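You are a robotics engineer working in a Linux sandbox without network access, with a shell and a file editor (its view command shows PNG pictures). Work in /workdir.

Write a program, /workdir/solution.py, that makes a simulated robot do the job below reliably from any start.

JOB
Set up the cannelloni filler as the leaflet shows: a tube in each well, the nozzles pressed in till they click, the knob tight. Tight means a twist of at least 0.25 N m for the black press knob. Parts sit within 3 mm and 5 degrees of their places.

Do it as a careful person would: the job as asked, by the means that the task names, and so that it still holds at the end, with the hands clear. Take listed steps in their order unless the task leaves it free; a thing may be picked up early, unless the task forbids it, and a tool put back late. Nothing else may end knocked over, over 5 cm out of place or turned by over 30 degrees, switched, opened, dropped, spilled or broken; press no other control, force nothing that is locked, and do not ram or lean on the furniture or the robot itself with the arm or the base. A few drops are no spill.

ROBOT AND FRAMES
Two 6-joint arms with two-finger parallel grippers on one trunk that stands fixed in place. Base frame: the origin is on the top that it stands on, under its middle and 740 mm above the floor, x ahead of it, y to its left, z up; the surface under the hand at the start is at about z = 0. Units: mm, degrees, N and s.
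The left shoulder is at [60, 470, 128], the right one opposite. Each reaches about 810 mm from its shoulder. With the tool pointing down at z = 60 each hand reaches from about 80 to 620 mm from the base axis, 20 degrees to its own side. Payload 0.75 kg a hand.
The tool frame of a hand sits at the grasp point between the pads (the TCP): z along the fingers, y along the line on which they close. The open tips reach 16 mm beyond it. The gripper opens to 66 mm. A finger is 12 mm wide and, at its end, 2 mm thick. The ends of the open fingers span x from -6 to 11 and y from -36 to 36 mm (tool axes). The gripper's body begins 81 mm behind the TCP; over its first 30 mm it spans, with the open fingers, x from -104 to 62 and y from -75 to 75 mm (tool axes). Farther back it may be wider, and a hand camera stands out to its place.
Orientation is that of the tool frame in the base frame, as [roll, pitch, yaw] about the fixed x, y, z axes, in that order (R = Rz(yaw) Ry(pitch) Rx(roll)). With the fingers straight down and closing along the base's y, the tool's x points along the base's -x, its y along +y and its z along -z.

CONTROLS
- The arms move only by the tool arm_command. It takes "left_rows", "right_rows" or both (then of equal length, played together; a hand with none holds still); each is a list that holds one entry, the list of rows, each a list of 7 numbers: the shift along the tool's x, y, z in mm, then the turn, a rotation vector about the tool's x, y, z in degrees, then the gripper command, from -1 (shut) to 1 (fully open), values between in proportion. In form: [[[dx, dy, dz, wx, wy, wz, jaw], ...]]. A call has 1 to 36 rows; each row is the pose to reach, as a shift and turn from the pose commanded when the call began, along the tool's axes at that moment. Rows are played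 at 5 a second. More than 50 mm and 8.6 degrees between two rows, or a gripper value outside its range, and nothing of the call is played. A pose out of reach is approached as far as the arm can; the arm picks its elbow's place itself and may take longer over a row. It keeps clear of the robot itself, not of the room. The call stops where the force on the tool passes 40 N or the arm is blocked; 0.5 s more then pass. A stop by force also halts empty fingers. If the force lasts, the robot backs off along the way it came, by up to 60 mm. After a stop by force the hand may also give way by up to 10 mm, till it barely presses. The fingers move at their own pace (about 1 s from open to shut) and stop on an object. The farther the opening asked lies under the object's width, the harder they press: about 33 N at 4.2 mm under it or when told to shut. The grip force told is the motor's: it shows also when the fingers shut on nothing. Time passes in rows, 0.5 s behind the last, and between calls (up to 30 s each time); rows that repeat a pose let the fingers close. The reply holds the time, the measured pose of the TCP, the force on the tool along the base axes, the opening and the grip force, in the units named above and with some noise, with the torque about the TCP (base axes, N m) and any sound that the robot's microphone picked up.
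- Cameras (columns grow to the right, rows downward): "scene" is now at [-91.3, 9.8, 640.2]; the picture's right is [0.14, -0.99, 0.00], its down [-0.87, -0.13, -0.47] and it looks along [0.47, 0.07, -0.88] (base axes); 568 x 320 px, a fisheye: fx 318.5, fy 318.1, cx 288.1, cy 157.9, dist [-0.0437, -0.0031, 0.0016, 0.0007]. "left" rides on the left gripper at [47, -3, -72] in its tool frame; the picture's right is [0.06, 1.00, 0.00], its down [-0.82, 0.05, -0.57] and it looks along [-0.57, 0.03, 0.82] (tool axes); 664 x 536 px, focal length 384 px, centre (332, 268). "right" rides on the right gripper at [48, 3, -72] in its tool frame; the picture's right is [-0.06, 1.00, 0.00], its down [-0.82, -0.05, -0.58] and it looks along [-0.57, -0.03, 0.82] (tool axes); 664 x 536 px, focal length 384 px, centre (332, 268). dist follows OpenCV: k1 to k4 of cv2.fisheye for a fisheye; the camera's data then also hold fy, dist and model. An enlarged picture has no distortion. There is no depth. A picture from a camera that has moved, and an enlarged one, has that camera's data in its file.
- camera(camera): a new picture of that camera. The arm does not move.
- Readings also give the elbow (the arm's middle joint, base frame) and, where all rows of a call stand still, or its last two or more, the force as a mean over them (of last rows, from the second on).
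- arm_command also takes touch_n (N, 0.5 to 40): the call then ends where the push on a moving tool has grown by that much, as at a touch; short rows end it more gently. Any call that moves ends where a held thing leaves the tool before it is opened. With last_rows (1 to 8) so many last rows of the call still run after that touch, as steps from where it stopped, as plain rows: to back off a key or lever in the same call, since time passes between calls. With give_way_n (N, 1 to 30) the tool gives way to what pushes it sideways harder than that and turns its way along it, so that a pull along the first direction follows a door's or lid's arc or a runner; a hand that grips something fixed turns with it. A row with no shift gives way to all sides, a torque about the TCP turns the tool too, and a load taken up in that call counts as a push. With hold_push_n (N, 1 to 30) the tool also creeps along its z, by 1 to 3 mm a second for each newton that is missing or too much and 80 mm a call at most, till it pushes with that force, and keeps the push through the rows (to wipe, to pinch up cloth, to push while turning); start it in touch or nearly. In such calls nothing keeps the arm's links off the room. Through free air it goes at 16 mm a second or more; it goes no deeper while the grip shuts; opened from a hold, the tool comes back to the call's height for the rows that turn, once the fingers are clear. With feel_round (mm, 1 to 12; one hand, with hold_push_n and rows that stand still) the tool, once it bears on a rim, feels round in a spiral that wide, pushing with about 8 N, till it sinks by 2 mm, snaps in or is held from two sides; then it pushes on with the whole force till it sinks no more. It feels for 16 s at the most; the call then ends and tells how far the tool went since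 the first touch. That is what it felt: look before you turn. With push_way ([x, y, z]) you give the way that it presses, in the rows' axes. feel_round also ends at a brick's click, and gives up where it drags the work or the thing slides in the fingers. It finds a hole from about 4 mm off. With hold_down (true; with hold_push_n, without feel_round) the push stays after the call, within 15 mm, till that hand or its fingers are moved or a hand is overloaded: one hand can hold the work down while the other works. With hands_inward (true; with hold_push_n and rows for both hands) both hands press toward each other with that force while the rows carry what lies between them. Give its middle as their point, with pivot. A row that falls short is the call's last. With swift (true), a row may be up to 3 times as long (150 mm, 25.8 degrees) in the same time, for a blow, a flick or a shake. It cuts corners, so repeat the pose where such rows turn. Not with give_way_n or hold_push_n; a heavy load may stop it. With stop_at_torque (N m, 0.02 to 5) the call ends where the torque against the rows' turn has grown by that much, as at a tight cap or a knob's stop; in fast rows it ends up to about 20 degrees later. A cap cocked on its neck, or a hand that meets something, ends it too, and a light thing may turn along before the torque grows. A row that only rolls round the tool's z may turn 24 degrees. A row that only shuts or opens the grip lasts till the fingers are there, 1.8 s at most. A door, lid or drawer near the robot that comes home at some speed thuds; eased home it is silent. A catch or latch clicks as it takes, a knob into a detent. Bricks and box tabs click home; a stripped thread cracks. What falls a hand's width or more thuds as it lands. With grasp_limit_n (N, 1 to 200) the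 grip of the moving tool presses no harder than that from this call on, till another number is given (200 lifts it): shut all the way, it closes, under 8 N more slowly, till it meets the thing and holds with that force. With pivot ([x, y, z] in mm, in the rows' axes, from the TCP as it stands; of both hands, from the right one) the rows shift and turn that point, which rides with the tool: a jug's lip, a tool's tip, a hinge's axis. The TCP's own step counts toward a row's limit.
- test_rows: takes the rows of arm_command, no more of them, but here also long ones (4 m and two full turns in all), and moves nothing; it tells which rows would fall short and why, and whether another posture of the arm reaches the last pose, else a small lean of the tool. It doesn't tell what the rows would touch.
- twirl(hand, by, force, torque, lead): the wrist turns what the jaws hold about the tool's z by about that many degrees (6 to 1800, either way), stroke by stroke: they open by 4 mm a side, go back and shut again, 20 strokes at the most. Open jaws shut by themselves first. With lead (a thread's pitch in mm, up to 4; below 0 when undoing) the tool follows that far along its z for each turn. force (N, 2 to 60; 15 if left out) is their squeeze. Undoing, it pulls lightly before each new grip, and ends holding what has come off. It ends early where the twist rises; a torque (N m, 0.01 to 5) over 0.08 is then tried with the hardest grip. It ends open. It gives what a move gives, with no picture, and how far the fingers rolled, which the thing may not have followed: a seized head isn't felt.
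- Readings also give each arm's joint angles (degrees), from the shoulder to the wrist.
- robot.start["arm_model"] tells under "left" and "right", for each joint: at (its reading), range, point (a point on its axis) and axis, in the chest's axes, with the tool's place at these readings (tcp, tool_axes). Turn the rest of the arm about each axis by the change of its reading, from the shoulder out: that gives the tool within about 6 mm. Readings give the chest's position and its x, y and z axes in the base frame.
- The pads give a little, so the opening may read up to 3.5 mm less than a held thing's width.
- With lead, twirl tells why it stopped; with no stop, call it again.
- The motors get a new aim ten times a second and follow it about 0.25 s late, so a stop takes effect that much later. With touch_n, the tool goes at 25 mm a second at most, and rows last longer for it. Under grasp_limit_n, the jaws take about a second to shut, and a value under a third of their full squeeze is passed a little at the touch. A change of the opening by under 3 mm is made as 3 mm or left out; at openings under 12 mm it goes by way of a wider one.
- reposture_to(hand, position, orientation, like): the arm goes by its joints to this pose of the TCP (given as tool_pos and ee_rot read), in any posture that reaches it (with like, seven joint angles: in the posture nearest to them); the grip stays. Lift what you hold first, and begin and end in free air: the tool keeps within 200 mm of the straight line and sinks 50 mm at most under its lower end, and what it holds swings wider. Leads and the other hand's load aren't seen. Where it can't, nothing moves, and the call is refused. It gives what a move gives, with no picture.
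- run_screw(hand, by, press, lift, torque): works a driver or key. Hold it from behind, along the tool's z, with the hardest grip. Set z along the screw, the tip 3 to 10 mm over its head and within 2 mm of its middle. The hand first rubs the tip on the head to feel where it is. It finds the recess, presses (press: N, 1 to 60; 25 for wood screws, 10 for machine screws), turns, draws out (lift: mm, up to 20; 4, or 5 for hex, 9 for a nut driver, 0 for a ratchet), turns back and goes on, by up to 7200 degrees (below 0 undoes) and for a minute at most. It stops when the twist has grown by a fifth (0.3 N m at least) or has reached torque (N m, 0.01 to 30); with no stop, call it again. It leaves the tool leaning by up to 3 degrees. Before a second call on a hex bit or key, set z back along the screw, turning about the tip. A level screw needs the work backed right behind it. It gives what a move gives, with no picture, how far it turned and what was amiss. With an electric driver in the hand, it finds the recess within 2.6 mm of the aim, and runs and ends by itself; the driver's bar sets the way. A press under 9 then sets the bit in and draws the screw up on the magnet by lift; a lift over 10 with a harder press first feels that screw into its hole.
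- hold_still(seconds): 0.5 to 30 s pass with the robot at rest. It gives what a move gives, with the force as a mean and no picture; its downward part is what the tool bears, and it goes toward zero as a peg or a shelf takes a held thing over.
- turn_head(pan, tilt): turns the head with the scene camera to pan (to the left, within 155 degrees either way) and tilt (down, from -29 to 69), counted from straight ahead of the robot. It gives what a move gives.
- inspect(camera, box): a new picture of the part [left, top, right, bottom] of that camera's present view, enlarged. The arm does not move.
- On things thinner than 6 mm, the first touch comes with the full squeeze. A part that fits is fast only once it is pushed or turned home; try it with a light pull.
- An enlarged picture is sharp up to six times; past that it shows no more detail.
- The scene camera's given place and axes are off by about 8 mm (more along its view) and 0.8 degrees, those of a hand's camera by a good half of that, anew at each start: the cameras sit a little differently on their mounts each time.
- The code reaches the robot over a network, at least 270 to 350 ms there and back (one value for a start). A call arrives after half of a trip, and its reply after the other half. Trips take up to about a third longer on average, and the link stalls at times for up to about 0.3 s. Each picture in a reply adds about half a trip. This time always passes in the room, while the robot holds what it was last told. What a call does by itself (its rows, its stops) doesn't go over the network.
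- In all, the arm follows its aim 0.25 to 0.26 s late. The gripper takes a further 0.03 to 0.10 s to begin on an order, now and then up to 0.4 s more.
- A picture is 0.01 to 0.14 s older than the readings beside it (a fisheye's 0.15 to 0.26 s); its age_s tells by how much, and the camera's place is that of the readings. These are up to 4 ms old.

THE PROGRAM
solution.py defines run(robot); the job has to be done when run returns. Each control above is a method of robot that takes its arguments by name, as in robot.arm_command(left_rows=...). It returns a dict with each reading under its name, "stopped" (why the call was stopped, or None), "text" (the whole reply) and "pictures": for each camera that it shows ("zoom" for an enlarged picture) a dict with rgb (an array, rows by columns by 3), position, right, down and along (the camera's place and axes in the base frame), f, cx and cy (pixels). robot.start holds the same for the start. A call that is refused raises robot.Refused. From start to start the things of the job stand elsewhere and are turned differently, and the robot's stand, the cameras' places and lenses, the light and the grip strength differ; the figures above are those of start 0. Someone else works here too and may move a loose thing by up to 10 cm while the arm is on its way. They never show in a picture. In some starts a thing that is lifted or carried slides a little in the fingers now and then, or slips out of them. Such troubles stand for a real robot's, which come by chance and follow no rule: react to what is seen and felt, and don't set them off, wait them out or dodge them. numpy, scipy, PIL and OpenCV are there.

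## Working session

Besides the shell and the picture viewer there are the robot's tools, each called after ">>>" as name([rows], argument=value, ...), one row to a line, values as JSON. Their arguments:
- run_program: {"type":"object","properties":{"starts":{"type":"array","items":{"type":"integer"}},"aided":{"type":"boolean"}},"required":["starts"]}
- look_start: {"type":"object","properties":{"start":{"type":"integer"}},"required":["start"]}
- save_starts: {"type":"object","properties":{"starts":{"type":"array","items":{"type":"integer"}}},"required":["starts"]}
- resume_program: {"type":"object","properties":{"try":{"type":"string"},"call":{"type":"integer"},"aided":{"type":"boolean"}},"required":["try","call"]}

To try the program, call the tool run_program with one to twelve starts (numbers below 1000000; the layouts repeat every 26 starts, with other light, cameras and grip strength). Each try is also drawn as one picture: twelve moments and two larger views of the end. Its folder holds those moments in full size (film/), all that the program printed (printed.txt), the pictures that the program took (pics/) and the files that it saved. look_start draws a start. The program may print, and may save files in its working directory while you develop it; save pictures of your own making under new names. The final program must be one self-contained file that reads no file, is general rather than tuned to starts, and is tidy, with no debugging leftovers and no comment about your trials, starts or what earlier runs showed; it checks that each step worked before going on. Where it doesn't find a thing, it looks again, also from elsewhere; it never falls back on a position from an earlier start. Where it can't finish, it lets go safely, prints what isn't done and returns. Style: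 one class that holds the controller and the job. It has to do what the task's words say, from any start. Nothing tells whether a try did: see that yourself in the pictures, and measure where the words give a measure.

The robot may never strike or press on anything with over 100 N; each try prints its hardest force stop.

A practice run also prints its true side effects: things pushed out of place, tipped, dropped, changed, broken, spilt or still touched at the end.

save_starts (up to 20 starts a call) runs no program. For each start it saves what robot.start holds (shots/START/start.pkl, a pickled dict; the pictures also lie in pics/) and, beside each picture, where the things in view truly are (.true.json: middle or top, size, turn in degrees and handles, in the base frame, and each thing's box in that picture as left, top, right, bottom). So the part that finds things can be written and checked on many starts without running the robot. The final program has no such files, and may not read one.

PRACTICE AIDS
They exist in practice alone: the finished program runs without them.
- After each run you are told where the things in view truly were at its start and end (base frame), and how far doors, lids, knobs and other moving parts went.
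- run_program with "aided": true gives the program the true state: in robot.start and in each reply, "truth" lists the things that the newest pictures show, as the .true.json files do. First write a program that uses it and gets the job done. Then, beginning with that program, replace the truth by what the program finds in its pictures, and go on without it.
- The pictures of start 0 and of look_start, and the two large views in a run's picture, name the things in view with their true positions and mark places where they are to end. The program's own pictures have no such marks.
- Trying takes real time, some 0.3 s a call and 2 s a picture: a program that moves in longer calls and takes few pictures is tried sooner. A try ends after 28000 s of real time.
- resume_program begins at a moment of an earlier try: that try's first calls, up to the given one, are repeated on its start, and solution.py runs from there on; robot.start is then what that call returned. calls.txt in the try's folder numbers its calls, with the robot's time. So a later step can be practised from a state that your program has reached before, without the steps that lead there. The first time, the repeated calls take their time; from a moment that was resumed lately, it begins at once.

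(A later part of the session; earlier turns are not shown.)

```bash
cd /workdir; cat src/5_job.py
```

```text
    # ---- Planning how to take a part and where to put it.

    def the(self, kind):
        return next(thing for thing in self.things if thing.kind == kind)

    def seats(self, kind):
        """The places of a kind of part, in the base's frame."""
        return [shift(x, y, PARTS[kind].seat) for x, y in (six(WELL_CIRCLE) if SHAPES[kind].count == 6 else [(0, 0)])]

    def slots(self, kind):
        """The thing that the kind of part is fitted to, and the free places in its frame."""
        anchor = self.the(PARTS[kind].on)
        places = shift(z=-PARTS[anchor.kind].seat if anchor.kind in PARTS else 0) @ self.seats(kind)
        taken = [thing.pose[:2, 3] for thing in self.things if thing.kind == kind and thing.placed]
        return anchor, [place for place in places if all(norm((anchor.pose @ place)[:2, 3] - spot) > 20 for spot in taken)]

    def on_filler(self, shape, pose):
        return norm((apply(pose, shape.middle) - self.base.pose[:3, 3])[:2]) < 100 and not at_rest(shape, pose)

    def grips(self, kind, tilts, height=None):
        """Poses of the tool in the part's frame, by lean and by azimuth, and a cost for each lean."""
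        part = PARTS[kind]
        sides = (1, -1) if part.aside else (1,)
        leans = [shift(0, side * part.aside, height or part.height) @ turn(Y, 180 + tilt) @ shift(*-PAD)
                 for tilt in tilts for side in sides]
        return turn(Z, AZIMUTHS) @ np.array(leans)[:, None], np.repeat(0.3 * np.arange(len(tilts)), len(sides))[:, None]

    def effort(self, arm, stages, opening, leeway):
        """A cost for going through the stages, each an array of tool poses: infinite where the arm can't."""
        q = self.solve(arm, np.array(stages))
        margin, dread = joint_margin(q - arm.offset).min(0), self.dread(arm, stages[0])
        room = np.where((margin > -leeway) & (dread < 2.2), 30.0, -np.inf)
        for stage in q:
            free = room > 2 - leeway
            if free.any():
                room[free] = np.minimum(room[free], self.clearance(arm, stage[free], opening)[0])
        cost = 10 / room.clip(2, 12) + 6 / (margin.clip(0) + 3) + (2 - room).clip(0) + (-margin).clip(0) + 3 * dread
        cost += 0.25 * (28 - q[0, ..., 2]).clip(0)  # nearly stretched, the arm overshoots
        return np.where(room > 2 - leeway, cost, np.inf)

    def dread(self, arm, tools):
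        """About how many setbacks the arm has had with its tool in such a pose."""
        count = np.zeros(tools.shape[:-2])
        for snag in [pose for which, pose in self.snags if which is arm]:
            alike = np.exp(((tools[..., :3, :3] * snag[:3, :3]).sum((-1, -2)) - 3) / 0.2)
            count += alike * (norm(tools[..., :2, 3] - snag[:2, 3], axis=-1) < 40)
        return count

    def pick_effort(self, arm, kind, tools, leeway=0.0):
        part = PARTS[kind]
        stages = [tools @ shift(z=-back) for back in (0, STANDOFF / 2, STANDOFF)] + [shift(z=25) @ tools]
        cost = self.effort(arm, stages, part.width + part.slack, leeway) + 6 * abs(tools[..., Z, Y])
        fine = np.isfinite(cost)
        cost[fine] += np.where(self.catches(part, tools[fine]), np.inf, 0)
        return cost

    def catches(self, part, tools):
        """For each pose of the tool: whether the fingers, in closing on the part, would catch a piece of the filler."""
        ways = np.arange(part.width / 2 + 1.5, (part.width + part.slack) / 2, 2)
        points = apply(tools, [(PAD[X], side * way, z) for way in ways for side in (-1, 1) for z in (14, 0, -20)])
        gaps = [distance(thing.shape, apply(inverse(thing.pose), points.reshape(-1, 3))) for thing in self.things if thing.placed]
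        return np.reshape(gaps, (len(gaps), *points.shape[:2])).min((0, 2), initial=1) < 0

    def place_effort(self, arm, kind, tools, leeway=0.0):
        part = PARTS[kind]
        heights = np.linspace(0, self.hover(kind), 2 + int(self.hover(kind) / 35))
        stages = [shift(z=height) @ tools for height in heights] + [tools @ shift(z=-28)]
        return self.effort(arm, stages, part.width + 9, leeway)

    def hover(self, kind):
        """How high over its seat a part is held for the last look."""
        return (ROD_TOP + 10 if kind == 'barrel' else PARTS[kind].entry + 14) - PARTS[kind].seat

    def stances(self, kind, pose):
        """The poses that a part may be taken to have: some can go in with either end up."""
        return [pose, overturned(SHAPES[kind], pose)] if SHAPES[kind].reversible and tilt_of(pose) > 45 else [pose]

    def placements(self, kind):
        """For each arm and free place: the cost of each grip for putting the part there. Awkward places come first."""
        anchor, slots = self.slots(kind)
        grips, penalty = self.grips(kind, PARTS[kind].tilts)
        period = 6 if kind == 'disc' else 1
        options = []
        for slot in slots:
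            costs = [self.place_effort(arm, kind, anchor.pose @ slot @ grips) + penalty for arm in self.arms]
            costs = [np.tile(cost.reshape(len(cost), -1, period).min(1), len(AZIMUTHS) // period) for cost in costs]
            ease = sum(np.isfinite(cost).any(1).sum() for cost in costs)
            options += [Record(arm=arm, slot=slot, cost=cost + 0.5 * ease) for arm, cost in zip(self.arms, costs)]
        return options

    def direct_plans(self, kind, pose, placements):
        """The ways to take a part at the pose straight to a place, each the best of its sort."""
        grips = self.grips(kind, PARTS[kind].tilts)[0]
        plans = []
        for stance in self.stances(kind, pose):
            for arm in self.arms:
                wanted = [option for option in placements if option.arm is arm and np.isfinite(option.cost).any()]
                picks = self.pick_effort(arm, kind, stance @ grips) if wanted else None
                for option in wanted:
                    cost = picks + option.cost
                    best = np.unravel_index(cost.argmin(), cost.shape)
                    if np.isfinite(cost[best]):
                        plans.append(Record(cost=cost[best], arm=arm, stance=stance, grip=grips[best], leeway=0.0, slot=option.slot))
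        return plans

    def free_spots(self, kind, thing):
        """Poses in which the part could be laid on the table, the roomiest within both arms' reach first."""
        shape = SHAPES[kind]
        spots = grid([110, 480, -390, 400], 30) + [0, 0, 5]
        others = [(other.shape, other.pose) for other in self.things if other is not thing] + self.robot_parts([])
        room = np.min([distance(other, apply(inverse(pose), spots)) for other, pose in others], 0) - norm(shape.skin[:, :2], axis=1).max()
        merit = room.clip(None, 70) - 0.15 * np.max([norm(spots - shoulder(hand), axis=1) for hand in SIDE], 0)
        chosen = []
        for i in np.argsort(-merit):
            if room[i] > 25 and all(norm(spots[i] - spots[j]) > 55 for j in chosen):
                chosen.append(i)
        rest = shape.rests[0]
        if tilt_of(thing.pose) > 125:  # upside down, it first has to come onto its side
            rest = (100, -apply(resting(shape, (100, 0)), shape.skin)[:, Z].min())
        return [shift(*spots[i, :2]) @ resting(shape, rest, yaw) for i in chosen[:14] for yaw in range(0, 360, 45 if rest[0] else 360)]

    def relay_picks(self, thing, leeway=0.0):
        """The best grips for moving a part, for each arm and stance that has one. With leeway, any grip is tried."""
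        kind = thing.kind
        grips, penalty = self.grips(kind, RELAY_TILTS if tilt_of(thing.pose) > 45 else PARTS[kind].tilts + (20, 0))
        if leeway:
            top = thing.shape.skin[:, Z].max()
            grips, penalty = np.vstack([self.grips(kind, ALL_TILTS, height)[0] for height in (None, top - 11, top / 2 + 1)]), 0
        picks = []
        for arm in self.arms:
            for stance in self.stances(kind, thing.pose):
                cost = self.pick_effort(arm, kind, stance @ grips, leeway) + penalty / 3
                rows = np.isfinite(cost).any(1)
                picks += [Record(arm=arm, stance=stance, grips=grips[rows], cost=cost[rows], leeway=leeway)] * bool(rows.any())
        return picks

    def relay_plan(self, thing, picks, placements):
        """A way to lay the part where, and so that, it can then be taken straight to a place."""
        kind, home = thing.kind, thing.pose
        plans = []
        for spot in self.free_spots(kind, thing) if picks else []:
            thing.pose = spot
            onward = 0.0
            if at_rest(thing.shape, spot):
                onward = min((plan.cost for plan in self.direct_plans(kind, spot, placements)), default=np.inf)
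            for pick in picks if np.isfinite(onward) else []:
                cost = pick.cost + self.pick_effort(pick.arm, kind, spot @ pick.grips).min(1, keepdims=True) + onward
                best = np.unravel_index(cost.argmin(), cost.shape)
                if np.isfinite(cost[best]):
                    plans.append(Record(cost=cost[best], arm=pick.arm, stance=pick.stance, grip=pick.grips[best],
                                        leeway=pick.leeway, thing=thing, slot=None, spot=spot))
            if len(plans) >= 6:
                break
        thing.pose = home
        return cheapest(plans)

    def early_plan(self, kind):
        """A way to move a later part out of a corner that the growing filler would close."""
        present, plans = self.things, []
        for later in STEPS[STEPS.index(kind) + 1:]:
            built = [Record(kind=earlier, shape=SHAPES[earlier], pose=self.base.pose @ seat, placed=True)
                     for earlier in STEPS[:STEPS.index(later)] for seat in self.seats(earlier)]
            for thing in self.loose(later):
                near = norm(thing.pose[:2, 3] - self.base.pose[:2, 3]) < 190 + thing.shape.radius
                picks = self.relay_picks(thing) if near else []
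                if picks:
                    self.things = built + present
                    now, then = (min((pick.cost.min() for pick in some), default=np.inf) for some in (picks, self.relay_picks(thing)))
                    if then > now + 2.5:
                        plans.append(self.relay_plan(thing, picks, self.placements(later)))
                    self.things = present
        return cheapest(plans)

    def plan(self, kind):
        """The best way to get on with a kind of part: straight to a place, else by way of the table, else with less room."""
        placements, loose = self.placements(kind), self.loose(kind)
        loose = [thing for thing in loose if self.on_filler(thing.shape, thing.pose)] or loose
        plan = cheapest(Record(thing=thing, **vars(plan)) for thing in loose for plan in self.direct_plans(kind, thing.pose, placements))
        for leeway in (0, 0.5, 2.5, 5):
            plan = plan or cheapest(self.relay_plan(thing, self.relay_picks(thing, leeway), placements) for thing in loose)
        return plan

    # ---- Taking a part.

    def look_round(self, arm, thing):
        """Measures a part and its neighbours from close by."""
        view = self.hand_view(arm)
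        middle = apply(thing.pose, thing.shape.middle)
        fit = self.refit(view, thing, 5)
        if thing.kind == 'knob' or thing.kind == 'nozzle' and abs(tilt_of(thing.pose) - 90) > 45:
            thing.pose = overturned(thing.shape, thing.pose)  # from afar it looks the same with either end up
            fit = max(fit, self.refit(view, thing, 5),
                      key=lambda fit: fit.merit + 150 * (thing.kind == 'knob' and hub_agrees(view, fit.pose)))
        if fit.share < 0.62 or fit.count < 35:
            self.disbelieve(thing)
            self.discover([view], [thing.kind], area_round(middle, 120))
            raise RuntimeError('the %s is not where it was' % thing.kind)
        thing.pose = fit.pose
        for other in [other for kind in STEPS for other in self.loose(kind) if other is not thing]:
            if norm(other.pose[:3, 3] - middle) < 160 + other.shape.radius and self.shown(view, other) > 0.7:
                fit = self.refit(view, other, 4)
                if fit.share > 0.75 and fit.count > 40:
                    other.pose = fit.pose

    def pick(self, plan):
        """Takes up a part, and tells whether the plan still holds."""
        arm, thing, part = plan.arm, plan.thing, PARTS[plan.thing.kind]
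        self.snags.append((arm, plan.stance @ plan.grip))  # stays if the arm doesn't get there
        self.travel(arm, self.solve(arm, plan.stance @ plan.grip @ shift(z=-STANDOFF)), part.width + part.slack)
        self.snags.pop()
        believed = thing.pose
        self.look_round(arm, thing)
        stance = thing.pose @ inverse(believed) @ plan.stance
        if tilt_of(stance) < 45 and thing.kind != 'disc':
            stance = stance @ turn(Z, -untwist(inverse(plan.stance) @ stance)[5])
        spins = np.array([0, -4, 4, -8, 8, -14, 14, -20, 20] if thing.kind != 'disc' else [0, -3, 3])
        grips = turn(Z, spins) @ plan.grip
        cost = self.pick_effort(arm, thing.kind, stance @ grips, plan.leeway + 1.5) + 0.03 * abs(spins)
        if not np.isfinite(cost.min()):
            return False
        grip = grips[cost.argmin()]
        tool = stance @ grip
        self.trim(arm)
        if norm(apply(inverse(tool) @ self.tool(arm), PAD)[:2] - PAD[:2]) > 25:
            self.cross(arm, self.solve(arm, tool @ shift(z=-STANDOFF)))
        self.glide(arm, tool @ shift(z=-26))
        self.trim(arm)
        self.glide(arm, tool, 8.0)
        if norm(apply(self.tool(arm), PAD) - apply(tool, PAD)) > 7:
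            raise RuntimeError('something is in the way of the fingers')
        self.settle(arm, PAD, apply(tool, PAD), *((0.9, 1.3) if arm.goal[2] > 56 else (1.4, 1.7)))
        self.set_jaws(arm, 0.0, grasp_limit_n=part.force)
        if not self.holds(arm, thing) or self.width(arm) > part.width + 2.5:
            if not at_rest(thing.shape, thing.pose):
                self.back_off(arm)
                self.disbelieve(thing)
            raise RuntimeError('the fingers missed the %s' % thing.kind)
        arm.held, arm.grip = thing, inverse(stance) @ self.tool(arm)
        arm.grip = arm.grip @ shift(y=apply(inverse(arm.grip), apply(grip, PAD))[Y])
        self.lift(arm)
        self.measure_grip(arm, self.hand_view(arm))
        if norm(apply(arm.grip - grip, PAD)) < 9 or not at_rest(thing.shape, stance):
            return True
        self.glide(arm, stance @ arm.grip, 5.0)  # it has slid to the fingers' ends, and is put back to be taken anew
        self.let_go(arm)
        thing.pose = stance
        return False

    def lift(self, arm):
        """Raises the held part straight up, off the table or out of the filler."""
        thing, height = arm.held, 25.0
        pose = self.tool(arm) @ inverse(arm.grip)
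        if self.on_filler(thing.shape, pose):
            height = max(PARTS[thing.kind].seat + self.hover(thing.kind) - apply(pose, thing.shape.skin)[:, Z].min(), 3)
< truncated lines 256-325 >
... == 'barrel':
            self.square(arm)
        self.let_go(arm)
        self.check(arm, thing, seen @ slot, anchor, slot)

    def best_spin(self, arm, frame, places):
        cost = self.place_effort(arm, arm.held.kind, frame @ places @ arm.grip, 5.0)
        if not np.isfinite(cost.min()):
            raise RuntimeError('the %s cannot be put in as it is held' % arm.held.kind)
        return places[cost.argmin()]

    def lower(self, arm, seat):
        """Lowers the held part to its seat, with a halt just past each edge that may catch it. Tells whether it got there."""
        kind, part = arm.held.kind, PARTS[arm.held.kind]
        foot, depth = inverse(arm.grip)[:3, 3], part.entry - part.seat
        halts = [(depth - 8, 4.5)] + [(ROD_STEP - part.seat - 11, 7)] * (kind in ('sleeve', 'disc'))
        last = halts[-1][0]
        halts += [(height, 10) for height in np.linspace(last, -1.5, 2 + int((last + 8) / 45))[1:]]
        for k, (height, lag) in enumerate(halts):
            if k == 0 or depth < 20:
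                self.nudge(arm, foot, seat[:3, 3] + [0, 0, height])
            else:
                self.glide(arm, shift(z=height) @ seat @ arm.grip, 6.0)
            limit = seat[Z, 3] + height + lag
            if kind == 'barrel' and k == 0 or part.entry == ROD_TOP and apply(self.tool(arm), foot)[Z] > limit:
                self.wiggle(arm, foot)
            if apply(self.tool(arm), foot)[Z] > limit:
                return False
        return True

    def is_down(self, arm, seat):
        self.measure_grip(arm, self.hand_view(arm))
        return arm.held.pose[Z, 3] - seat[Z, 3] < 4.5

    def press(self, arm, seat, true_seat):
        """Pushes the held nozzle home till it clicks, leaves it over its tube (the disc turns with it) and tells whether it holds."""
        if not self.lower(arm, seat):
            return False
        foot, rest, aside = inverse(arm.grip)[:3, 3], arm.order, 0.0
        round_ = np.cross([0, 0, 1], seat[:3, 3] - self.base.pose[:3, 3]) / WELL_CIRCLE
        for force in (7, 12, 16, 20, 23, 26, 29, 31, 33, 35):
            if arm.held.placed or norm(self.reply[arm.hand + '_ft_force']) > 32:
                break
            aside = np.clip(aside + 1.2 * round_ @ (true_seat[:3, 3] - apply(self.tool(arm), foot)), -7, 7)
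            self.push(arm, foot, aside * round_ - [0, 0, force], rest)
        self.push(arm, foot, np.zeros(3), rest)
        if not arm.held.placed:
            return False
        for _ in range(4):
            self.trim(arm)
            place = apply(self.tool(arm), foot)
            error = round_ @ (true_seat[:3, 3] - place)
            if abs(error) < 0.9 or not arm.held.placed:
                break
            self.nudge(arm, foot, place + error * round_)
        return arm.held.placed

    def square(self, arm):
        """Turns the disc by the held, seated barrel till its nozzles stand over the wells."""
        for _ in range(5):
            disc = self.measure_disc(self.hand_view(arm), rim=False)
            if abs(self.skew(disc)) < 1.1:
                break
            self.trim(arm)
            self.glide(arm, disc @ turn(Z, -self.skew(disc)) @ shift(z=-1) @ inverse(disc) @ self.tool(arm), 3.0)

    def let_go(self, arm):
        thing = arm.held
        thing.pose, arm.held = self.tool(arm) @ inverse(arm.grip), None
        self.set_jaws(arm, PARTS[thing.kind].width + 9)
        self.glide(arm, self.tool(arm, arm.goal) @ shift(z=-STANDOFF), 10.0)

    def check(self, arm, thing, seat, anchor, slot):
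        """Looks whether a part that was let go sits in its place. The barrel has to be seen whole for that."""
        limits, square = [4.5, 4, 4], True
        if thing.kind == 'barrel':
            options = self.viewpoints(arm, apply(seat, thing.shape.middle), (190, 220, 250), 20)
            self.travel(arm, options[norm(options - arm.goal, axis=1).argmin()], FULL_OPENING)
        view = self.hand_view(arm)
        if thing.kind == 'barrel':
            disc = self.measure_disc(view, rim=False)
            seat, limits, square = disc @ slot, [3, 2.6, 3], abs(self.skew(disc)) < 2.5
        fit = locate(self.without(view, thing), thing.shape, seat, seat, [1.5, 1.5, 2.5, 1, 1, 2], blur=1.2)
        if fit.share < 0.7:
            wider = locate(self.without(view, thing), thing.shape, seat, seat, [5, 5, 8, 8, 8, 5], blur=2.0, tries=8000)
            fit = wider if wider.share > fit.share + 0.12 else fit
        errors = np.array([norm(fit.change[:2]), abs(fit.change[Z]), norm(fit.change[3:5])])
        thing.pose = fit.pose
        if thing.kind != 'nozzle':
            thing.placed = bool(fit.share > 0.48 and (errors < limits).all() and square)
        if not thing.placed:
            if fit.share < 0.6:
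                self.forget(thing)
            raise RuntimeError('the %s is not in its place' % thing.kind)
        if thing.kind == 'nozzle':
            self.measure_anchor(view, anchor)
        thing.pose = anchor.pose @ slot @ turn(Z, fit.change[5])

    def lay(self, arm, spots):
        """Sets the held part down on the table, at the handiest of the spots."""
        thing = arm.held
        places = (np.array(spots)[:, None] @ turn(Z, AZIMUTHS)).reshape(-1, 4, 4)
        cost = self.pick_effort(arm, thing.kind, places @ arm.grip, 4.0)
        if not np.isfinite(cost.min()):
            raise RuntimeError('the %s cannot be set down as it is held' % thing.kind)
        spot = places[cost.argmin()]
        self.travel(arm, self.solve(arm, shift(z=25) @ spot @ arm.grip))
        self.measure_grip(arm, self.hand_view(arm))
        middle, target = apply(inverse(arm.grip), thing.shape.middle), apply(spot, thing.shape.middle)
        self.trim(arm)
        self.glide(arm, shift(z=7) @ spot @ arm.grip, 8.0)
        self.trim(arm)
        self.nudge(arm, middle, target - [0, 0, 1])
        self.let_go(arm)
        thing.pose = shift(*(apply(thing.pose, thing.shape.middle) - target)[:2]) @ spot
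        if not at_rest(thing.shape, spot):
            self.forget(thing)
            self.search()

    # ---- Tightening the knob.

    def over_knob(self, arm, knob, rise=0.0, wound=-STROKE / 2):
        """The tool's pose round the knob or above it, with the wrist so wound, as nearly along the rod as a bent elbow allows."""
        point = apply(knob.pose, [0, 0, PARTS['knob'].height + rise])
        x, y, _ = point - shoulder(arm.hand)
        leans = turn(Z, np.degrees(np.arctan2(y, x))) @ turn(Y, 180 - np.arange(0, 6 + rise / 3, 0.25))
        q = self.solve(arm, shift(*point) @ leans @ shift(*-AXLE))
        q[:, 5] = arm.offset[5] + SIDE[arm.hand] * wound
        return self.tool(arm, q[np.argmax(joint_margin(q - arm.offset).clip(None, 6))])

    def roll(self, arm, angle, step, **options):
        """Turns the tool about its axis, clockwise as seen from behind, by about step degrees a row."""
        change = SIDE[arm.hand] * angle * np.eye(6)[5]
        arm.goal = arm.goal + change
        self.send(arm, arm.order + np.linspace(0, 1, 2 + int(abs(angle) / step))[1:, None] * change, **options)

    def measure_knob(self, arm, knob):
        view = self.without(self.hand_view(arm), knob, self.base)
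        for spread, tries in ((1.2, 600), (6, 4000)):
            fits = [locate(view, knob.shape, knob.pose @ turn(Z, spin), knob.pose, [spread, spread, 1.5, 0.4, 0.4, 5], 1.2, tries)
                    for spin in (0, 15, 30)]
            fit = max(fits, key=lambda fit: fit.merit)
            if fit.share > 0.6:
                break
        if fit.share < 0.45:
            raise RuntimeError('the knob is not to be seen on the rod')
        knob.pose = shift(*fit.pose[:3, 3]) @ turn(Z, untwist(fit.pose)[5])

    def torque(self, arm):
        return self.reply[arm.hand + '_wrist_torque'][Z]

    def wound(self, arm):
        """How far the wrist is turned clockwise from its middle."""
        return SIDE[arm.hand] * self.reading(arm)[5]

    def snug(self, arm):
        """Turns the knob on in small steps while it resists, and tells whether it came tight."""
        self.set_jaws(arm, 0.0, grasp_limit_n=200)
        easy = 0
        while easy < 4 and self.wound(arm) < 160:
            self.roll(arm, 3.5, 2)
            if self.torque(arm) > KNOB_TWIST:
                return True
            easy = easy + 1 if self.torque(arm) < 0.14 else 0
        self.set_jaws(arm, 0.0, grasp_limit_n=KNOB_SQUEEZE)
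        return False

    def stroke(self, arm):
        """Grips the knob, turns it through the wrist's range and lets go. Tells whether it came tight."""
        self.set_jaws(arm, 0.0, grasp_limit_n=KNOB_SQUEEZE)
        if not self.holds(arm, self.the('knob')):
            raise RuntimeError('the fingers missed the knob')
        self.nudge(arm, AXLE, apply(self.tool(arm, arm.goal), AXLE) - [0, 0, 1])
        tight = False
        for _ in range(8):
            if tight or self.wound(arm) > STROKE / 2 - 8:
                break
            self.roll(arm, min(STROKE / 2 - self.wound(arm), STROKE / 2), 7, stop_at_torque=0.14)
            tight = bool(self.reply['stopped'] or self.torque(arm) > 0.18) and self.snug(arm)
        self.relax(arm)
        self.set_jaws(arm, PARTS['knob'].width + PARTS['knob'].slack)
        return tight

    def tighten(self):
        """Runs the knob down the rod, stroke by stroke, till it is tight on the piston."""
        knob, part = self.the('knob'), PARTS['knob']
        arm = min(self.arms, key=lambda arm: norm(shoulder(arm.hand) - knob.pose[:3, 3]))
        self.travel(arm, self.solve(arm, self.over_knob(arm, knob) @ shift(x=-30, z=-15)), part.width + part.slack)
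        for _ in range(14):
            self.measure_knob(arm, knob)
            tool = self.over_knob(arm, knob)
            error = apply(tool, AXLE) - apply(self.tool(arm), AXLE)
            if norm(error[:2]) > 1.8 or abs(error[Z]) > 3.5 or tilt_of(inverse(tool) @ self.tool(arm)) > 1.5:
                self.glide(arm, tool, 8.0)
                self.settle(arm, AXLE, apply(tool, AXLE), 1.5, 4.0)
            self.relax(arm)
            tight = self.stroke(arm)
            if tight:
                break
            for angle in [-STROKE / 4 - self.wound(arm) / 2] * 2:
                self.roll(arm, angle, 20)
        self.measure_knob(arm, knob)
        self.glide(arm, self.over_knob(arm, knob, STANDOFF, self.wound(arm)), 8.0)
        self.tight = tight and knob.pose[Z, 3] < KNOB_DOWN + 3
        if not self.tight:
            raise RuntimeError('the knob does not come down tight')

    # ---- The steps.

    def remaining(self, kind):
        return SHAPES[kind].count - sum(thing.kind == kind and thing.placed for thing in self.things)

    def advance(self, kind):
        """Brings one part to its place, or to where it can be taken better."""
        if not self.loose(kind):
            self.search()
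        if not self.loose(kind):
            self.vain_searches += 1
            raise RuntimeError('no %s is to be found' % kind)
        plan = self.early_plan(kind) or self.plan(kind)
        if not plan:
            self.snags = []
            for thing in self.loose(kind) if kind in self.lost else []:
                self.disbelieve(thing)
            raise RuntimeError('no way to take a %s' % kind)
        if self.pick(plan):
            if plan.slot is None:
                self.lay(plan.arm, [plan.spot])
            else:
                self.put(plan.arm, plan.slot)

    def back_off(self, arm):
        """Relieves an arm and draws it out of a tight spot. A nozzle that has clicked stays where it is."""
        if arm.held and arm.held.placed:
            nozzle, arm.held = arm.held, None
            nozzle.pose = min(self.base.pose @ self.seats('nozzle'), key=lambda seat: norm((seat - nozzle.pose)[:2, 3]))
        if arm.held and not self.holds(arm, arm.held):
            arm.held.pose = self.tool(arm) @ inverse(arm.grip)
            self.forget(arm.held)
            arm.held = None
        arm.goal, arm.bias = self.joints(arm), np.zeros(6)
        if arm.held:
            self.lift(arm)
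        elif self.clearance(arm, arm.goal[None], self.width(arm))[0][0] < 15:
            if self.width(arm) > 2 and arm.opening < self.width(arm) + 4:
                self.set_jaws(arm, min(self.width(arm) + 9, FULL_OPENING))
            self.glide(arm, self.tool(arm) @ shift(z=-STANDOFF), 10.0)

    def empty_hand(self, arm):
        self.back_off(arm)
        if arm.held:
            self.lay(arm, self.free_spots(arm.held.kind, arm.held))

    def set_down(self, arm):
        """Lowers the held part onto whatever lies under it, and lets go."""
        for _ in range(30):
            target = shift(z=-10) @ self.tool(arm, arm.goal)
            self.glide(arm, target, 4.0)
            if self.tool(arm)[Z, 3] > target[Z, 3] + 6:
                break
        self.let_go(arm)

    def recover(self):
        """Empties the hands after a setback and looks over the table again."""
        self.snags += [(arm, self.tool(arm)) for arm in self.arms if not self.parked(arm)]
        for arm in self.arms:
            self.empty_hand(arm)
        if self.ready:
            self.search()

    def to_do(self):
        """The steps that aren't done yet, in their order."""
        return ['preparing'] * (not self.ready) + [kind for kind in STEPS if self.remaining(kind)] + ['tightening'] * (not self.tight)

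    def attempt(self, action, *arguments):
        """Tells whether an action went through without a setback."""
        try:
            action(*arguments)
        except (RuntimeError, self.robot.Refused) as setback:
            print('Setback: %s.' % setback)
            return False
        return True

    def take(self, step):
        if step == 'preparing':
            self.prepare()
        elif step == 'tightening':
            self.tighten()
        else:
            self.advance(step)

    def finish(self):
        """Leaves both hands open, empty and clear of the work."""
        for arm in self.arms:
            if arm.held and not self.attempt(self.empty_hand, arm):
                self.attempt(self.set_down, arm)
            for _ in range(2):
                if self.attempt(self.park, arm):
                    break
                self.attempt(self.back_off, arm)

    def work(self):
        tries, setbacks, upset = Counter(), Counter(), False
        while self.to_do():
            step = self.to_do()[0]
            if setbacks[step] > 9 or tries[step] > 40 or self.vain_searches > 3:
                break
            upset = not ((not upset or self.attempt(self.recover)) and self.attempt(self.take, step))
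            tries[step] += 1
            setbacks[step] += upset
        self.finish()
        left = ['%d %s' % (self.remaining(step), step) if step in STEPS else step for step in self.to_do()]
        print('Not done: %s.' % ', '.join(left) if left else 'The filler is set up.')


def run(robot):
    Filler(robot).work()
```

```bash
cd /workdir; sed -n 250,330p src/5_job.py
```

```text
    def lift(self, arm):
        """Raises the held part straight up, off the table or out of the filler."""
        thing, height = arm.held, 25.0
        pose = self.tool(arm) @ inverse(arm.grip)
        if self.on_filler(thing.shape, pose):
            height = max(PARTS[thing.kind].seat + self.hover(thing.kind) - apply(pose, thing.shape.skin)[:, Z].min(), 3)
        self.glide(arm, shift(z=height) @ self.tool(arm, arm.goal), 8.0)

    # ---- Putting a part down.

    def measure_grip(self, arm, view):
        """Finds how the held part sits in the fingers. A wall between the flat pads may slide, but hardly turns."""
        thing, tool = arm.held, self.tool(arm)
        view, pads, wall = self.without(view, thing), tool @ shift(*PAD), bool(PARTS[thing.kind].aside)
        play = [9, 0.4, 9, 0.5, 0.5, 1] if wall else np.inf
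        fit = refine(view, thing.shape, thing.pose, pads, [1.2, 0.5, 1.2, 0.5, 0.6, 0.5], reaches=(5, 4, 3, 3, 2, 2))
        for sigma, blur, tries in (([2.5, 0.7, 2.5, 1.5, 4, 1.5], 1.2, 2500), ([7, 1, 9, 4, 12, 4], 2.0, 8000)):
            if fit.share < 0.75:
                wider = locate(view, thing.shape, thing.pose, pads, np.minimum(sigma, play), blur, tries)
                fit = max(fit, wider, key=lambda fit: fit.merit if wall else fit.share)
        if fit.share > 0.5:
            thing.pose, arm.grip = fit.pose, inverse(fit.pose) @ tool

    def measure_anchor(self, view, anchor):
        """The pose of a part of the filler as this arm in this posture sees it."""
        if anchor.kind == 'disc':
            return self.measure_disc(view)
        view = self.without(view, anchor)
        if anchor is self.base:
            fit = refine(view, anchor.shape, anchor.pose, anchor.pose, [0.8, 0.8, 0.6, 0.15, 0.15, 0.2])
        else:
            fit = locate(view, anchor.shape, anchor.pose, anchor.pose, [1.2, 1.2, 0.8, 0.15, 0.15, 3], blur=1.5, tries=1200)
        return fit.pose if fit.share > 0.6 and fit.count > 40 else anchor.pose

    def measure_disc(self, view, rim=True):
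        """As measure_anchor. The disc has play on its rod, so its turn is taken up for good."""
        disc, nozzles = self.the('disc'), [thing for thing in self.things if thing.kind == 'nozzle' and thing.placed]
        holes = apply(disc.pose, np.c_[six(WELL_CIRCLE), np.zeros(6)])
        shape = nozzle_disc([norm(holes - nozzle.pose[:3, 3], axis=1).argmin() for nozzle in nozzles], rim)
        fit = locate(self.without(view, disc, *nozzles), shape, disc.pose, disc.pose, [1.2, 1.2, 1, 0.2, 0.2, 3], blur=1.5, tries=1200)
        if fit.share < 0.6 or fit.count < 40:
            return disc.pose
        disc.pose = disc.pose @ turn(Z, fit.change[5])
        return fit.pose

    def skew(self, disc):
        """By how much a pose of the disc is turned from where its holes lie over the wells."""
        return (untwist(inverse(self.base.pose) @ disc)[5] + 30) % 60 - 30

    def put(self, arm, slot):
        """Fits the held part into its place."""
        thing = arm.held
        kind, part = thing.kind, PARTS[thing.kind]
        anchor, hover = self.slots(kind)[0], self.hover(kind)
        spins = turn(Z, np.arange(0, 360, 60 if kind == 'disc' else 5.0))
        slot = self.best_spin(arm, anchor.pose, slot @ spins)
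        self.travel(arm, self.solve(arm, shift(z=hover) @ anchor.pose @ slot @ arm.grip, 17))
        for attempt in range(6):
            view = self.hand_view(arm)
            self.measure_grip(arm, view)
            seen = self.measure_anchor(view, anchor)
            seat = shift(*apply(turn(Z, 100 * attempt), [0.5 * attempt * (attempt > 1), 0, 0])) @ seen @ slot
            gate = shift(z=part.entry - part.seat + 5) @ seat
            self.trim(arm)
            self.glide(arm, gate @ arm.grip, 10.0)
            self.settle(arm, inverse(arm.grip)[:3, 3], gate[:3, 3], 0.7, 2.8)
            if kind == 'nozzle':
                done = self.press(arm, seat, seen @ turn(Z, -self.skew(seen)) @ slot)
            else:
                done = self.lower(arm, seat) and self.is_down(arm, seat)
            if done:
                break
            self.glide(arm, shift(z=hover) @ seat @ arm.grip, 10.0)
        else:
            raise RuntimeError('the %s does not go in' % kind)
        if kind == 'barrel':
            self.square(arm)
        self.let_go(arm)
        self.check(arm, thing, seen @ slot, anchor, slot)

    def best_spin(self, arm, frame, places):
```

```bash
cd /workdir; cat src/3_arm.py
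```

```text
# ---- The job.

STEPS = ('tube', 'sleeve', 'disc', 'nozzle', 'barrel', 'piston', 'knob')
FIXTURES = ('base', 'leaflet', 'block')
LARGE_FIRST = ('disc', 'piston', 'barrel', 'tube', 'sleeve', 'nozzle', 'knob')

# height, aside: where the pads hold the part. width: its width there. slack: how much wider the
# fingers open for it. tilts: leans of the hand from the part's axis, the best first. force: of the grip.
# on: the part that its place is measured from. seat: the height of its foot in that place (the knob's:
# where its thread begins). entry: the height at which it meets what guides it there.
PARTS = {
    'tube': Record(height=76, aside=0, width=28, slack=16, tilts=(30, 22, 38, 45, 12, 55, -50), force=7,
                   on='base', seat=14, entry=WELL_TOP),
    'sleeve': Record(height=87, aside=0, width=28, slack=16, tilts=(45, 50, 40, 56), force=15,
                     on='base', seat=14, entry=ROD_TOP),
    'disc': Record(height=21, aside=0, width=32, slack=18, tilts=(30, 24, 35, 18, 42, -25, -35), force=200,
                   on='base', seat=110, entry=ROD_TOP),
    'nozzle': Record(height=39, aside=0, width=24, slack=14, tilts=(33, 39, 45, 52, -52), force=200,
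                     on='disc', seat=90, entry=118),
    'barrel': Record(height=42, aside=69, width=4.2, slack=22, tilts=(10, 0, 20, -10, 30), force=200,
                     on='disc', seat=118, entry=125),
    'piston': Record(height=31, aside=0, width=30, slack=18, tilts=(25, 18, 32, 10, 40, -20, -30), force=200,
                     on='base', seat=140, entry=ROD_TOP),
    'knob': Record(height=12, aside=0, width=40, slack=16, tilts=(18, 10, 26, 0, -15), force=200,
                   on='piston', seat=187, entry=ROD_TOP),
}
RELAY_TILTS = (77, 62, -77, -62, 90, -90, 45, 30, 15, 0, -15, 110, 130)
ALL_TILTS = tuple(range(-153, 160, 9))
AZIMUTHS = np.arange(0, 360, 10.0)

# The joints give by SAG (degrees per N m, and at no load) and stick within FRICTION of their aim.
SAG = np.array([[0, 0.16, 0, 0.84, 0, 0], [0, 0, 0.45, 0, 0, 0]])
FRICTION = np.array([[0, 0.07, 0, 0, 0, 0], [0.12, 0.24, 0.33, 0.18, 0.26, 0.2]])
COMPLIANCE = np.array([0.25, 0.27, 0.27, 0.7, 0.3, 4.0])  # degrees per N m of a push
PARKED = np.array([9.0, -5.0, 82.0, 0.0, 103.0, 9.0])
STANDOFF = 45.0
STROKE = 300.0  # of the wrist, in turning the knob
KNOB_DOWN = 180.0  # the height of the knob's foot on the piston
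KNOB_SQUEEZE = 12  # N while the knob runs freely, so that the fingers slip where it stops
KNOB_TWIST = 0.48  # N m as read, which leaves 0.25 N m well exceeded after the wrist's friction


def cheapest(plans):
    return min(filter(None, plans), key=lambda plan: plan.cost, default=None)


class Filler:
    """The controller of both arms, and the job that they do."""

    def __init__(self, robot):
        self.robot, self.reply = robot, robot.start
        self.arms = [Record(hand=hand, offset=np.zeros(6), stand=np.zeros(3), mount=CAMERA_MOUNT[hand], bias=np.zeros(6),
                            way=np.zeros(6), order=None, goal=None, known=False, opening=FULL_OPENING, held=None, grip=None)
                     for hand in SIDE]
        self.things = []
        self.base = self.first_base = None
        self.table = np.array([-60.0, 700.0, -700.0, 700.0])
        self.head_tilt, self.head_error = 62, np.eye(4)
        self.evidence = []
        self.lost = {}  # by kind, where a part was last known to be
        self.hunches = []  # where a missing part may have shown
        self.mirages = []  # where a part seemed to be and wasn't
        self.snags = []  # poses in which an arm had a setback
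        self.vain_searches = 0
        self.ready = self.tight = False
        for arm in self.arms:
            self.guess_order(arm)

    # ---- Where an arm is.

    def reading(self, arm):
        """The joint angles that the motors tell."""
        pose = shift(*self.reply[arm.hand + '_tool_pos'])
        pose[:3, :3] = Rotation.from_euler('xyz', self.reply[arm.hand + '_ee_rot'], degrees=True).as_matrix()
        return backward(arm.hand, pose)

    def joints(self, arm):
        return self.reading(arm) + arm.offset

    def tool(self, arm, q=None):
        return shift(*arm.stand) @ forward(arm.hand, self.joints(arm) if q is None else q)

    def solve(self, arm, tool, least=0.0):
        return backward(arm.hand, shift(*-arm.stand) @ tool, least)

    def width(self, arm):
        return self.reply[arm.hand + '_grip_width']

    # ---- Moving an arm.

    def order_for(self, arm, q, way):
        """The joint angles to ask for, so that soft, sticky joints that come that way end at q."""
        load = gravity_load(arm.hand, q)
        return q - arm.offset - SAG[0] * load - SAG[1] + way * (FRICTION[0] * abs(load) + FRICTION[1])

    def guess_order(self, arm):
        """Takes up the commanded pose from the readings, when it isn't known."""
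        arm.goal, arm.way, arm.bias, arm.known = self.joints(arm), np.zeros(6), np.zeros(6), False
        arm.order = self.order_for(arm, arm.goal, arm.way)

    def restate_order(self, arm):
        """Makes the commanded pose known again, with the elbow bent the usual way."""
        pose = forward(arm.hand, arm.order)
        angles = Rotation.from_matrix(pose[:3, :3]).as_euler('xyz', degrees=True)
        self.reply = self.robot.reposture_to(hand=arm.hand, position=pose[:3, 3].tolist(), orientation=angles.tolist(),
                                             like=np.insert(arm.order, 2, 0).tolist())
        arm.known = True

    def trim(self, arm):
        """Counts the next moves from where the arm has come to rest, not from where it was sent."""
        arm.goal = self.joints(arm)
        arm.bias = arm.order - self.order_for(arm, arm.goal, arm.way)

    def relax(self, arm):
        """Sets the order in the middle of the joints' friction, so that jolts leave the arm where it is."""
        arm.goal, arm.way, arm.bias = self.joints(arm), np.zeros(6), np.zeros(6)
        self.send(arm, np.linspace(arm.order, self.order_for(arm, arm.goal, arm.way), 3)[1:])

    def send(self, arm, orders, **options):
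        """Plays joint orders as rows. A stop that wasn't asked for, or a lost part, is a setback."""
        jaw = 2 * arm.opening / FULL_OPENING - 1
        orders = np.vstack([arm.order, orders])
        poses = forward(arm.hand, orders)
        steps = untwist(inverse(poses[:-1]) @ poses[1:])
        most = np.where(np.diff(orders[:, :5], axis=0).any(1), 8, 22)
        pieces = 1 + np.maximum(norm(steps[:, :3], axis=1) / 47, norm(steps[:, 3:], axis=1) / most).astype(int)
        orders = np.vstack([np.linspace(a, b, n + 1)[1:] for a, b, n in zip(orders, orders[1:], pieces)])
        for part in np.array_split(orders, 1 + (len(orders) - 1) // 36):
            steps = untwist(inverse(forward(arm.hand, arm.order)) @ forward(arm.hand, part)).round(4)
            rows = [step + [jaw] for step in steps.tolist()]
            self.reply = self.robot.arm_command(**{arm.hand + '_rows': [rows]}, **options)
            arm.order = part[-1]
            self.listen(arm)
            if self.reply['stopped']:
                for each in self.arms:  # a stop resets the commanded poses of both
                    self.guess_order(each)
                if 'torque grew' in self.reply['stopped']:
                    return
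                raise RuntimeError('the %s arm was stopped: %s' % (arm.hand, self.reply['stopped']))
            if 'out of reach' in self.reply['text']:
                self.guess_order(arm)
                raise RuntimeError('the %s arm does not reach so far' % arm.hand)
            if self.reply[arm.hand + '_joint angles'][3] < STRAIGHT - 2:
                self.restate_order(arm)
            if arm.held and not self.holds(arm, arm.held):
                raise RuntimeError('the %s slipped out' % arm.held.kind)

    def listen(self, arm):
        """The nozzle at the fingers counts as fitted from when it snaps in till it pops out."""
        nozzles, pad = [thing for thing in self.things if thing.kind == 'nozzle'], apply(self.tool(arm), PAD)
        for sound in (self.reply.get('heard') or '').replace(',', ' ').split():
            if sound in ('snap', 'pop') and nozzles:
                nozzle = min(nozzles, key=lambda thing: 0 if thing is arm.held else norm(thing.pose[:3, 3] - pad))
                nozzle.placed = sound == 'snap'

    def holds(self, arm, thing):
        width = PARTS[thing.kind].width
        return min(0.5 * width, width - 3.6) < self.width(arm) < width + 4

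    def follow(self, arm, waypoints, pace, **options):
        """Goes through joint waypoints at about pace mm a row, starting and ending gently."""
        dense = through(np.vstack([arm.goal, waypoints]), 24 if len(np.atleast_2d(waypoints)) < 6 else 3)
        poses = forward(arm.hand, dense)
        steps = untwist(inverse(poses[:-1]) @ poses[1:])
        effort = np.max([norm(steps[:, :3], axis=1), 6 * norm(steps[:, 3:], axis=1), 4 * abs(np.diff(dense, axis=0)).max(1)], 0)
        effort *= np.interp(dense[1:, 2], [24, 36], [max(pace / 14, 1), 1])
        effort = np.r_[0, np.cumsum(effort + 1e-9)]
        count = int(np.ceil(effort[-1] / pace)) + 2
        speeds = np.minimum(np.minimum(np.arange(1, count + 1) / 1.5, np.arange(count, 0, -1) / 2.5), 1)
        marks = np.cumsum(speeds) / speeds.sum() * effort[-1]
        path = np.stack([np.interp(marks, effort, joint) for joint in dense.T], -1)
        path = np.vstack([path] + [path[-1]] * (5 if path[-1, 2] < 45 else 0))  # nearly stretched, the arm settles slowly
        ways = []
        for q in path:
            arm.way = np.where(abs(q - arm.goal) > 1e-3, np.sign(q - arm.goal), arm.way)
            arm.goal = q
            ways.append(arm.way)
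        self.send(arm, self.order_for(arm, path, np.array(ways)) + arm.bias, **options)

    def glide(self, arm, tool, pace=12.0, **options):
        """Moves the tool in a straight line."""
        start = self.tool(arm, arm.goal)
        path = self.solve(arm, start @ twist(np.linspace(0, 1, 9)[1:, None] * untwist(inverse(start) @ tool)), 17)
        self.follow(arm, np.clip(path - arm.offset, *(JOINT_RANGE + [-3, 3]).T) + arm.offset, pace, **options)

    def slopes(self, arm, point, q):
        """A point of the tool frame, and how many mm a degree of each joint moves it."""
        places = apply(self.tool(arm, q + 0.01 * np.eye(7, 6, -1)), point)
        return places[0], (places[1:] - places[0]) / 0.01

    def nudge(self, arm, point, target, pace=4.0, **options):
        """Brings a point of the tool frame to the target with the wrist left still: it moves in jumps."""
        q = arm.goal.copy()
        for _ in range(3):
            place, slopes = self.slopes(arm, point, q)
            q[:3] += np.linalg.solve(slopes[:3].T, target - place).clip(-6, 6)
            q[2] = max(q[2], 16 + arm.offset[2])
        self.follow(arm, np.where(abs(q - arm.goal) > [0.02, 0.06, 0.03, 1, 1, 1], q, arm.goal), pace, **options)

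    def wiggle(self, arm, point, size=3.5):
        """Takes a point of the tool frame to and fro on the level. It doesn't circle, which would turn the parts below."""
        phases = np.radians(np.arange(0, 361, 10))[:, None]
        path = np.tile(arm.goal, (len(phases), 1))
        path[:, :3] += size * np.sin([2, 3] * phases) @ inverse(self.slopes(arm, point, arm.goal)[1][:3])[:2]
        path[:, 2] = path[:, 2].clip(16 + arm.offset[2])
        self.follow(arm, path, 2.5)

    def push(self, arm, point, force, rest):
        """Adds to the joint order of rest what makes a blocked point of the tool frame push with that force."""
        torque = np.degrees(self.slopes(arm, point, arm.goal)[1]) @ force / 1000
        self.send(arm, np.linspace(arm.order, rest + COMPLIANCE * torque, 5)[1:])

    def settle(self, arm, point, target, across, along):
        """Nudges a point of the tool frame until it is within about so many mm of the target, sideways and in height."""
        for step in range(8):
            self.trim(arm)
            error = target - apply(self.tool(arm), point)
            if norm(error[:2]) < across * 1.1 ** step and abs(error[Z]) < along + 0.15 * step:
                break
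            self.nudge(arm, point, target - [0, 0, error[Z] * (abs(error[Z]) < along / 2)])

    def set_jaws(self, arm, opening, **options):
        arm.opening = opening
        self.send(arm, np.tile(arm.order, (3, 1)), **options)

    # ---- Keeping clear of things.

    def robot_parts(self, arms):
        """The (shape, pose) pairs of the robot's stand and of the given arms, which are parked."""
        parts = [(HEAD_POLE, np.eye(4))] + [(ARM_BASE, shift(*shoulder(hand)[:2])) for hand in SIDE]
        for arm in arms:
            parts += zip(ARM_LINKS, links(arm.hand, PARKED + arm.offset))
        return parts

    def clearance(self, arm, q, opening, loaded=False):
        """For each set of joint angles: the least gap of the arm (and its load) to all else, and the hand's lowest point."""
        upper, fore, _, tool = (shift(*arm.stand) @ link for link in links(arm.hand, q))
        balls = hand_balls(opening)
        count = len(balls)
        if loaded:
            skin = apply(inverse(arm.grip), arm.held.shape.skin)
            balls = np.vstack([balls, np.c_[skin, np.zeros(len(skin))]])
        points = np.concatenate([apply(tool, balls[:, :3]), apply(fore, [(0, 0, z) for z in range(60, 300, 40)])], 1)
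        radii = np.r_[balls[:, 3], np.full(6, LINK_RADIUS)]
        heights = points[..., Z] - radii
        walls = np.minimum(self.table[1] - points[..., X], np.minimum(points[..., Y] - self.table[2], self.table[3] + 60 - points[..., Y]))
        elbow_room = apply(upper, ELBOW)[:, Y] - LINK_RADIUS - self.table[2]
        gap = np.c_[heights, walls - radii, elbow_room].min(1).clip(None, 30)
        obstacles = [(thing.shape, thing.pose) for thing in self.things if thing is not arm.held]
        obstacles.append((SHOULDER_ZONE, shift(*shoulder(arm.hand)[:2])))
        low, high = points.min(1) - 60, points.max(1) + 60
        for shape, pose in obstacles + self.robot_parts([other for other in self.arms if other is not arm]):
            skin = apply(pose, shape.skin)
            near = np.flatnonzero((gap > -5) & (low < skin.max(0)).all(1) & (high > skin.min(0)).all(1))
            outside = np.maximum(skin.min(0) - points[near], points[near] - skin.max(0)).max(2) - radii
            which, ball = np.nonzero(outside < gap[near, None])
            if len(which):
                np.minimum.at(gap, near[which], distance(shape, apply(inverse(pose), points[near[which], ball])) - radii[ball])
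        return gap, heights[:, :count].min(1)

    def raised(self, arm, q, height):
        if not height:
            return q
        q = self.solve(arm, shift(z=height) @ self.tool(arm, q), 38)
        return np.clip(q - arm.offset, *JOINT_RANGE.T) + arm.offset

    def detours(self, arm, start, end):
        """Lists of joint waypoints between two postures: the plain ones first, then ever more roundabout ones."""
        dice = np.random.default_rng(0)

        def stray(q, spread):
            return self.raised(arm, q + spread * dice.normal(size=6) * [12, 8, 12, 15, 15, 25], spread * dice.uniform(40, 200))
        lifts = sorted(((a, b) for a in (0, 35, 80, 140, 220) for b in (0, 35, 80, 140, 220)), key=sum)
        plain = [[self.raised(arm, start, a), self.raised(arm, end, b)] for a, b in lifts]
        yield from plain
        for a, b in plain * 3:
            yield [a, stray((a + b) / 2, 1), b]
            yield [a, stray((a + b) / 2, 1), stray(end, 0.4)]
            yield [stray(start, 0.4), stray((a + b) / 2, 1), b]

    def route(self, arm, end, opening):
        """Joint waypoints to the end that keep well clear of all things and above the loose ones."""
        start = arm.goal
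        loose = [apply(thing.pose, thing.shape.skin)[:, Z].max() for thing in self.things
                 if thing.kind in PARTS and not thing.placed and thing is not arm.held]
        floor = max(loose + [45]) + 20
        end_gaps, end_heights = self.clearance(arm, np.array([start, end]), opening, bool(arm.held))
        best = (-np.inf, None)
        for vias in self.detours(arm, start, end):
            waypoints = np.array([start, *vias, end])
            path = through(waypoints, 16)
            gaps, heights = self.clearance(arm, path, opening, bool(arm.held))
            along = np.r_[0, np.cumsum(4 * norm(np.diff(path, axis=0), axis=1))]
            from_ends = np.array([along, along[-1] - along])
            wanted = np.minimum((end_gaps[:, None] - 2 + 0.12 * from_ends).min(0), 22)
            above = np.minimum((end_heights[:, None] - 4 + 0.4 * from_ends).min(0), floor)
            spare = min((gaps - wanted).min(), 0.3 * (heights - above).min())
            if gaps.min() > min(end_gaps.min() - 2.5, 5) and spare > best[0]:
                best = (spare, waypoints[1:])
            if best[0] >= 0:
                break
        if best[1] is None:
            raise RuntimeError('no free way for the %s arm' % arm.hand)
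        return best[1]

    def travel(self, arm, end, opening=None):
        """Takes an arm to the joint angles by a free way, after parking the other one."""
        for other in self.arms:
            if other is not arm:
                self.park(other)
        self.cross(arm, end, opening)

    def cross(self, arm, end, opening=None):
        arm.goal, arm.bias = self.joints(arm), np.zeros(6)
        waypoints = self.route(arm, end, self.width(arm) if arm.held else max(arm.opening, opening or 0))
        arm.opening = opening or arm.opening
        self.follow(arm, waypoints, 40.0)
        if not arm.known:
            self.restate_order(arm)

    def parked(self, arm):
        return abs(self.reading(arm) - PARKED).max() < 3

    def park(self, arm):
        if not (self.parked(arm) and arm.known):
            self.cross(arm, PARKED + arm.offset)
```

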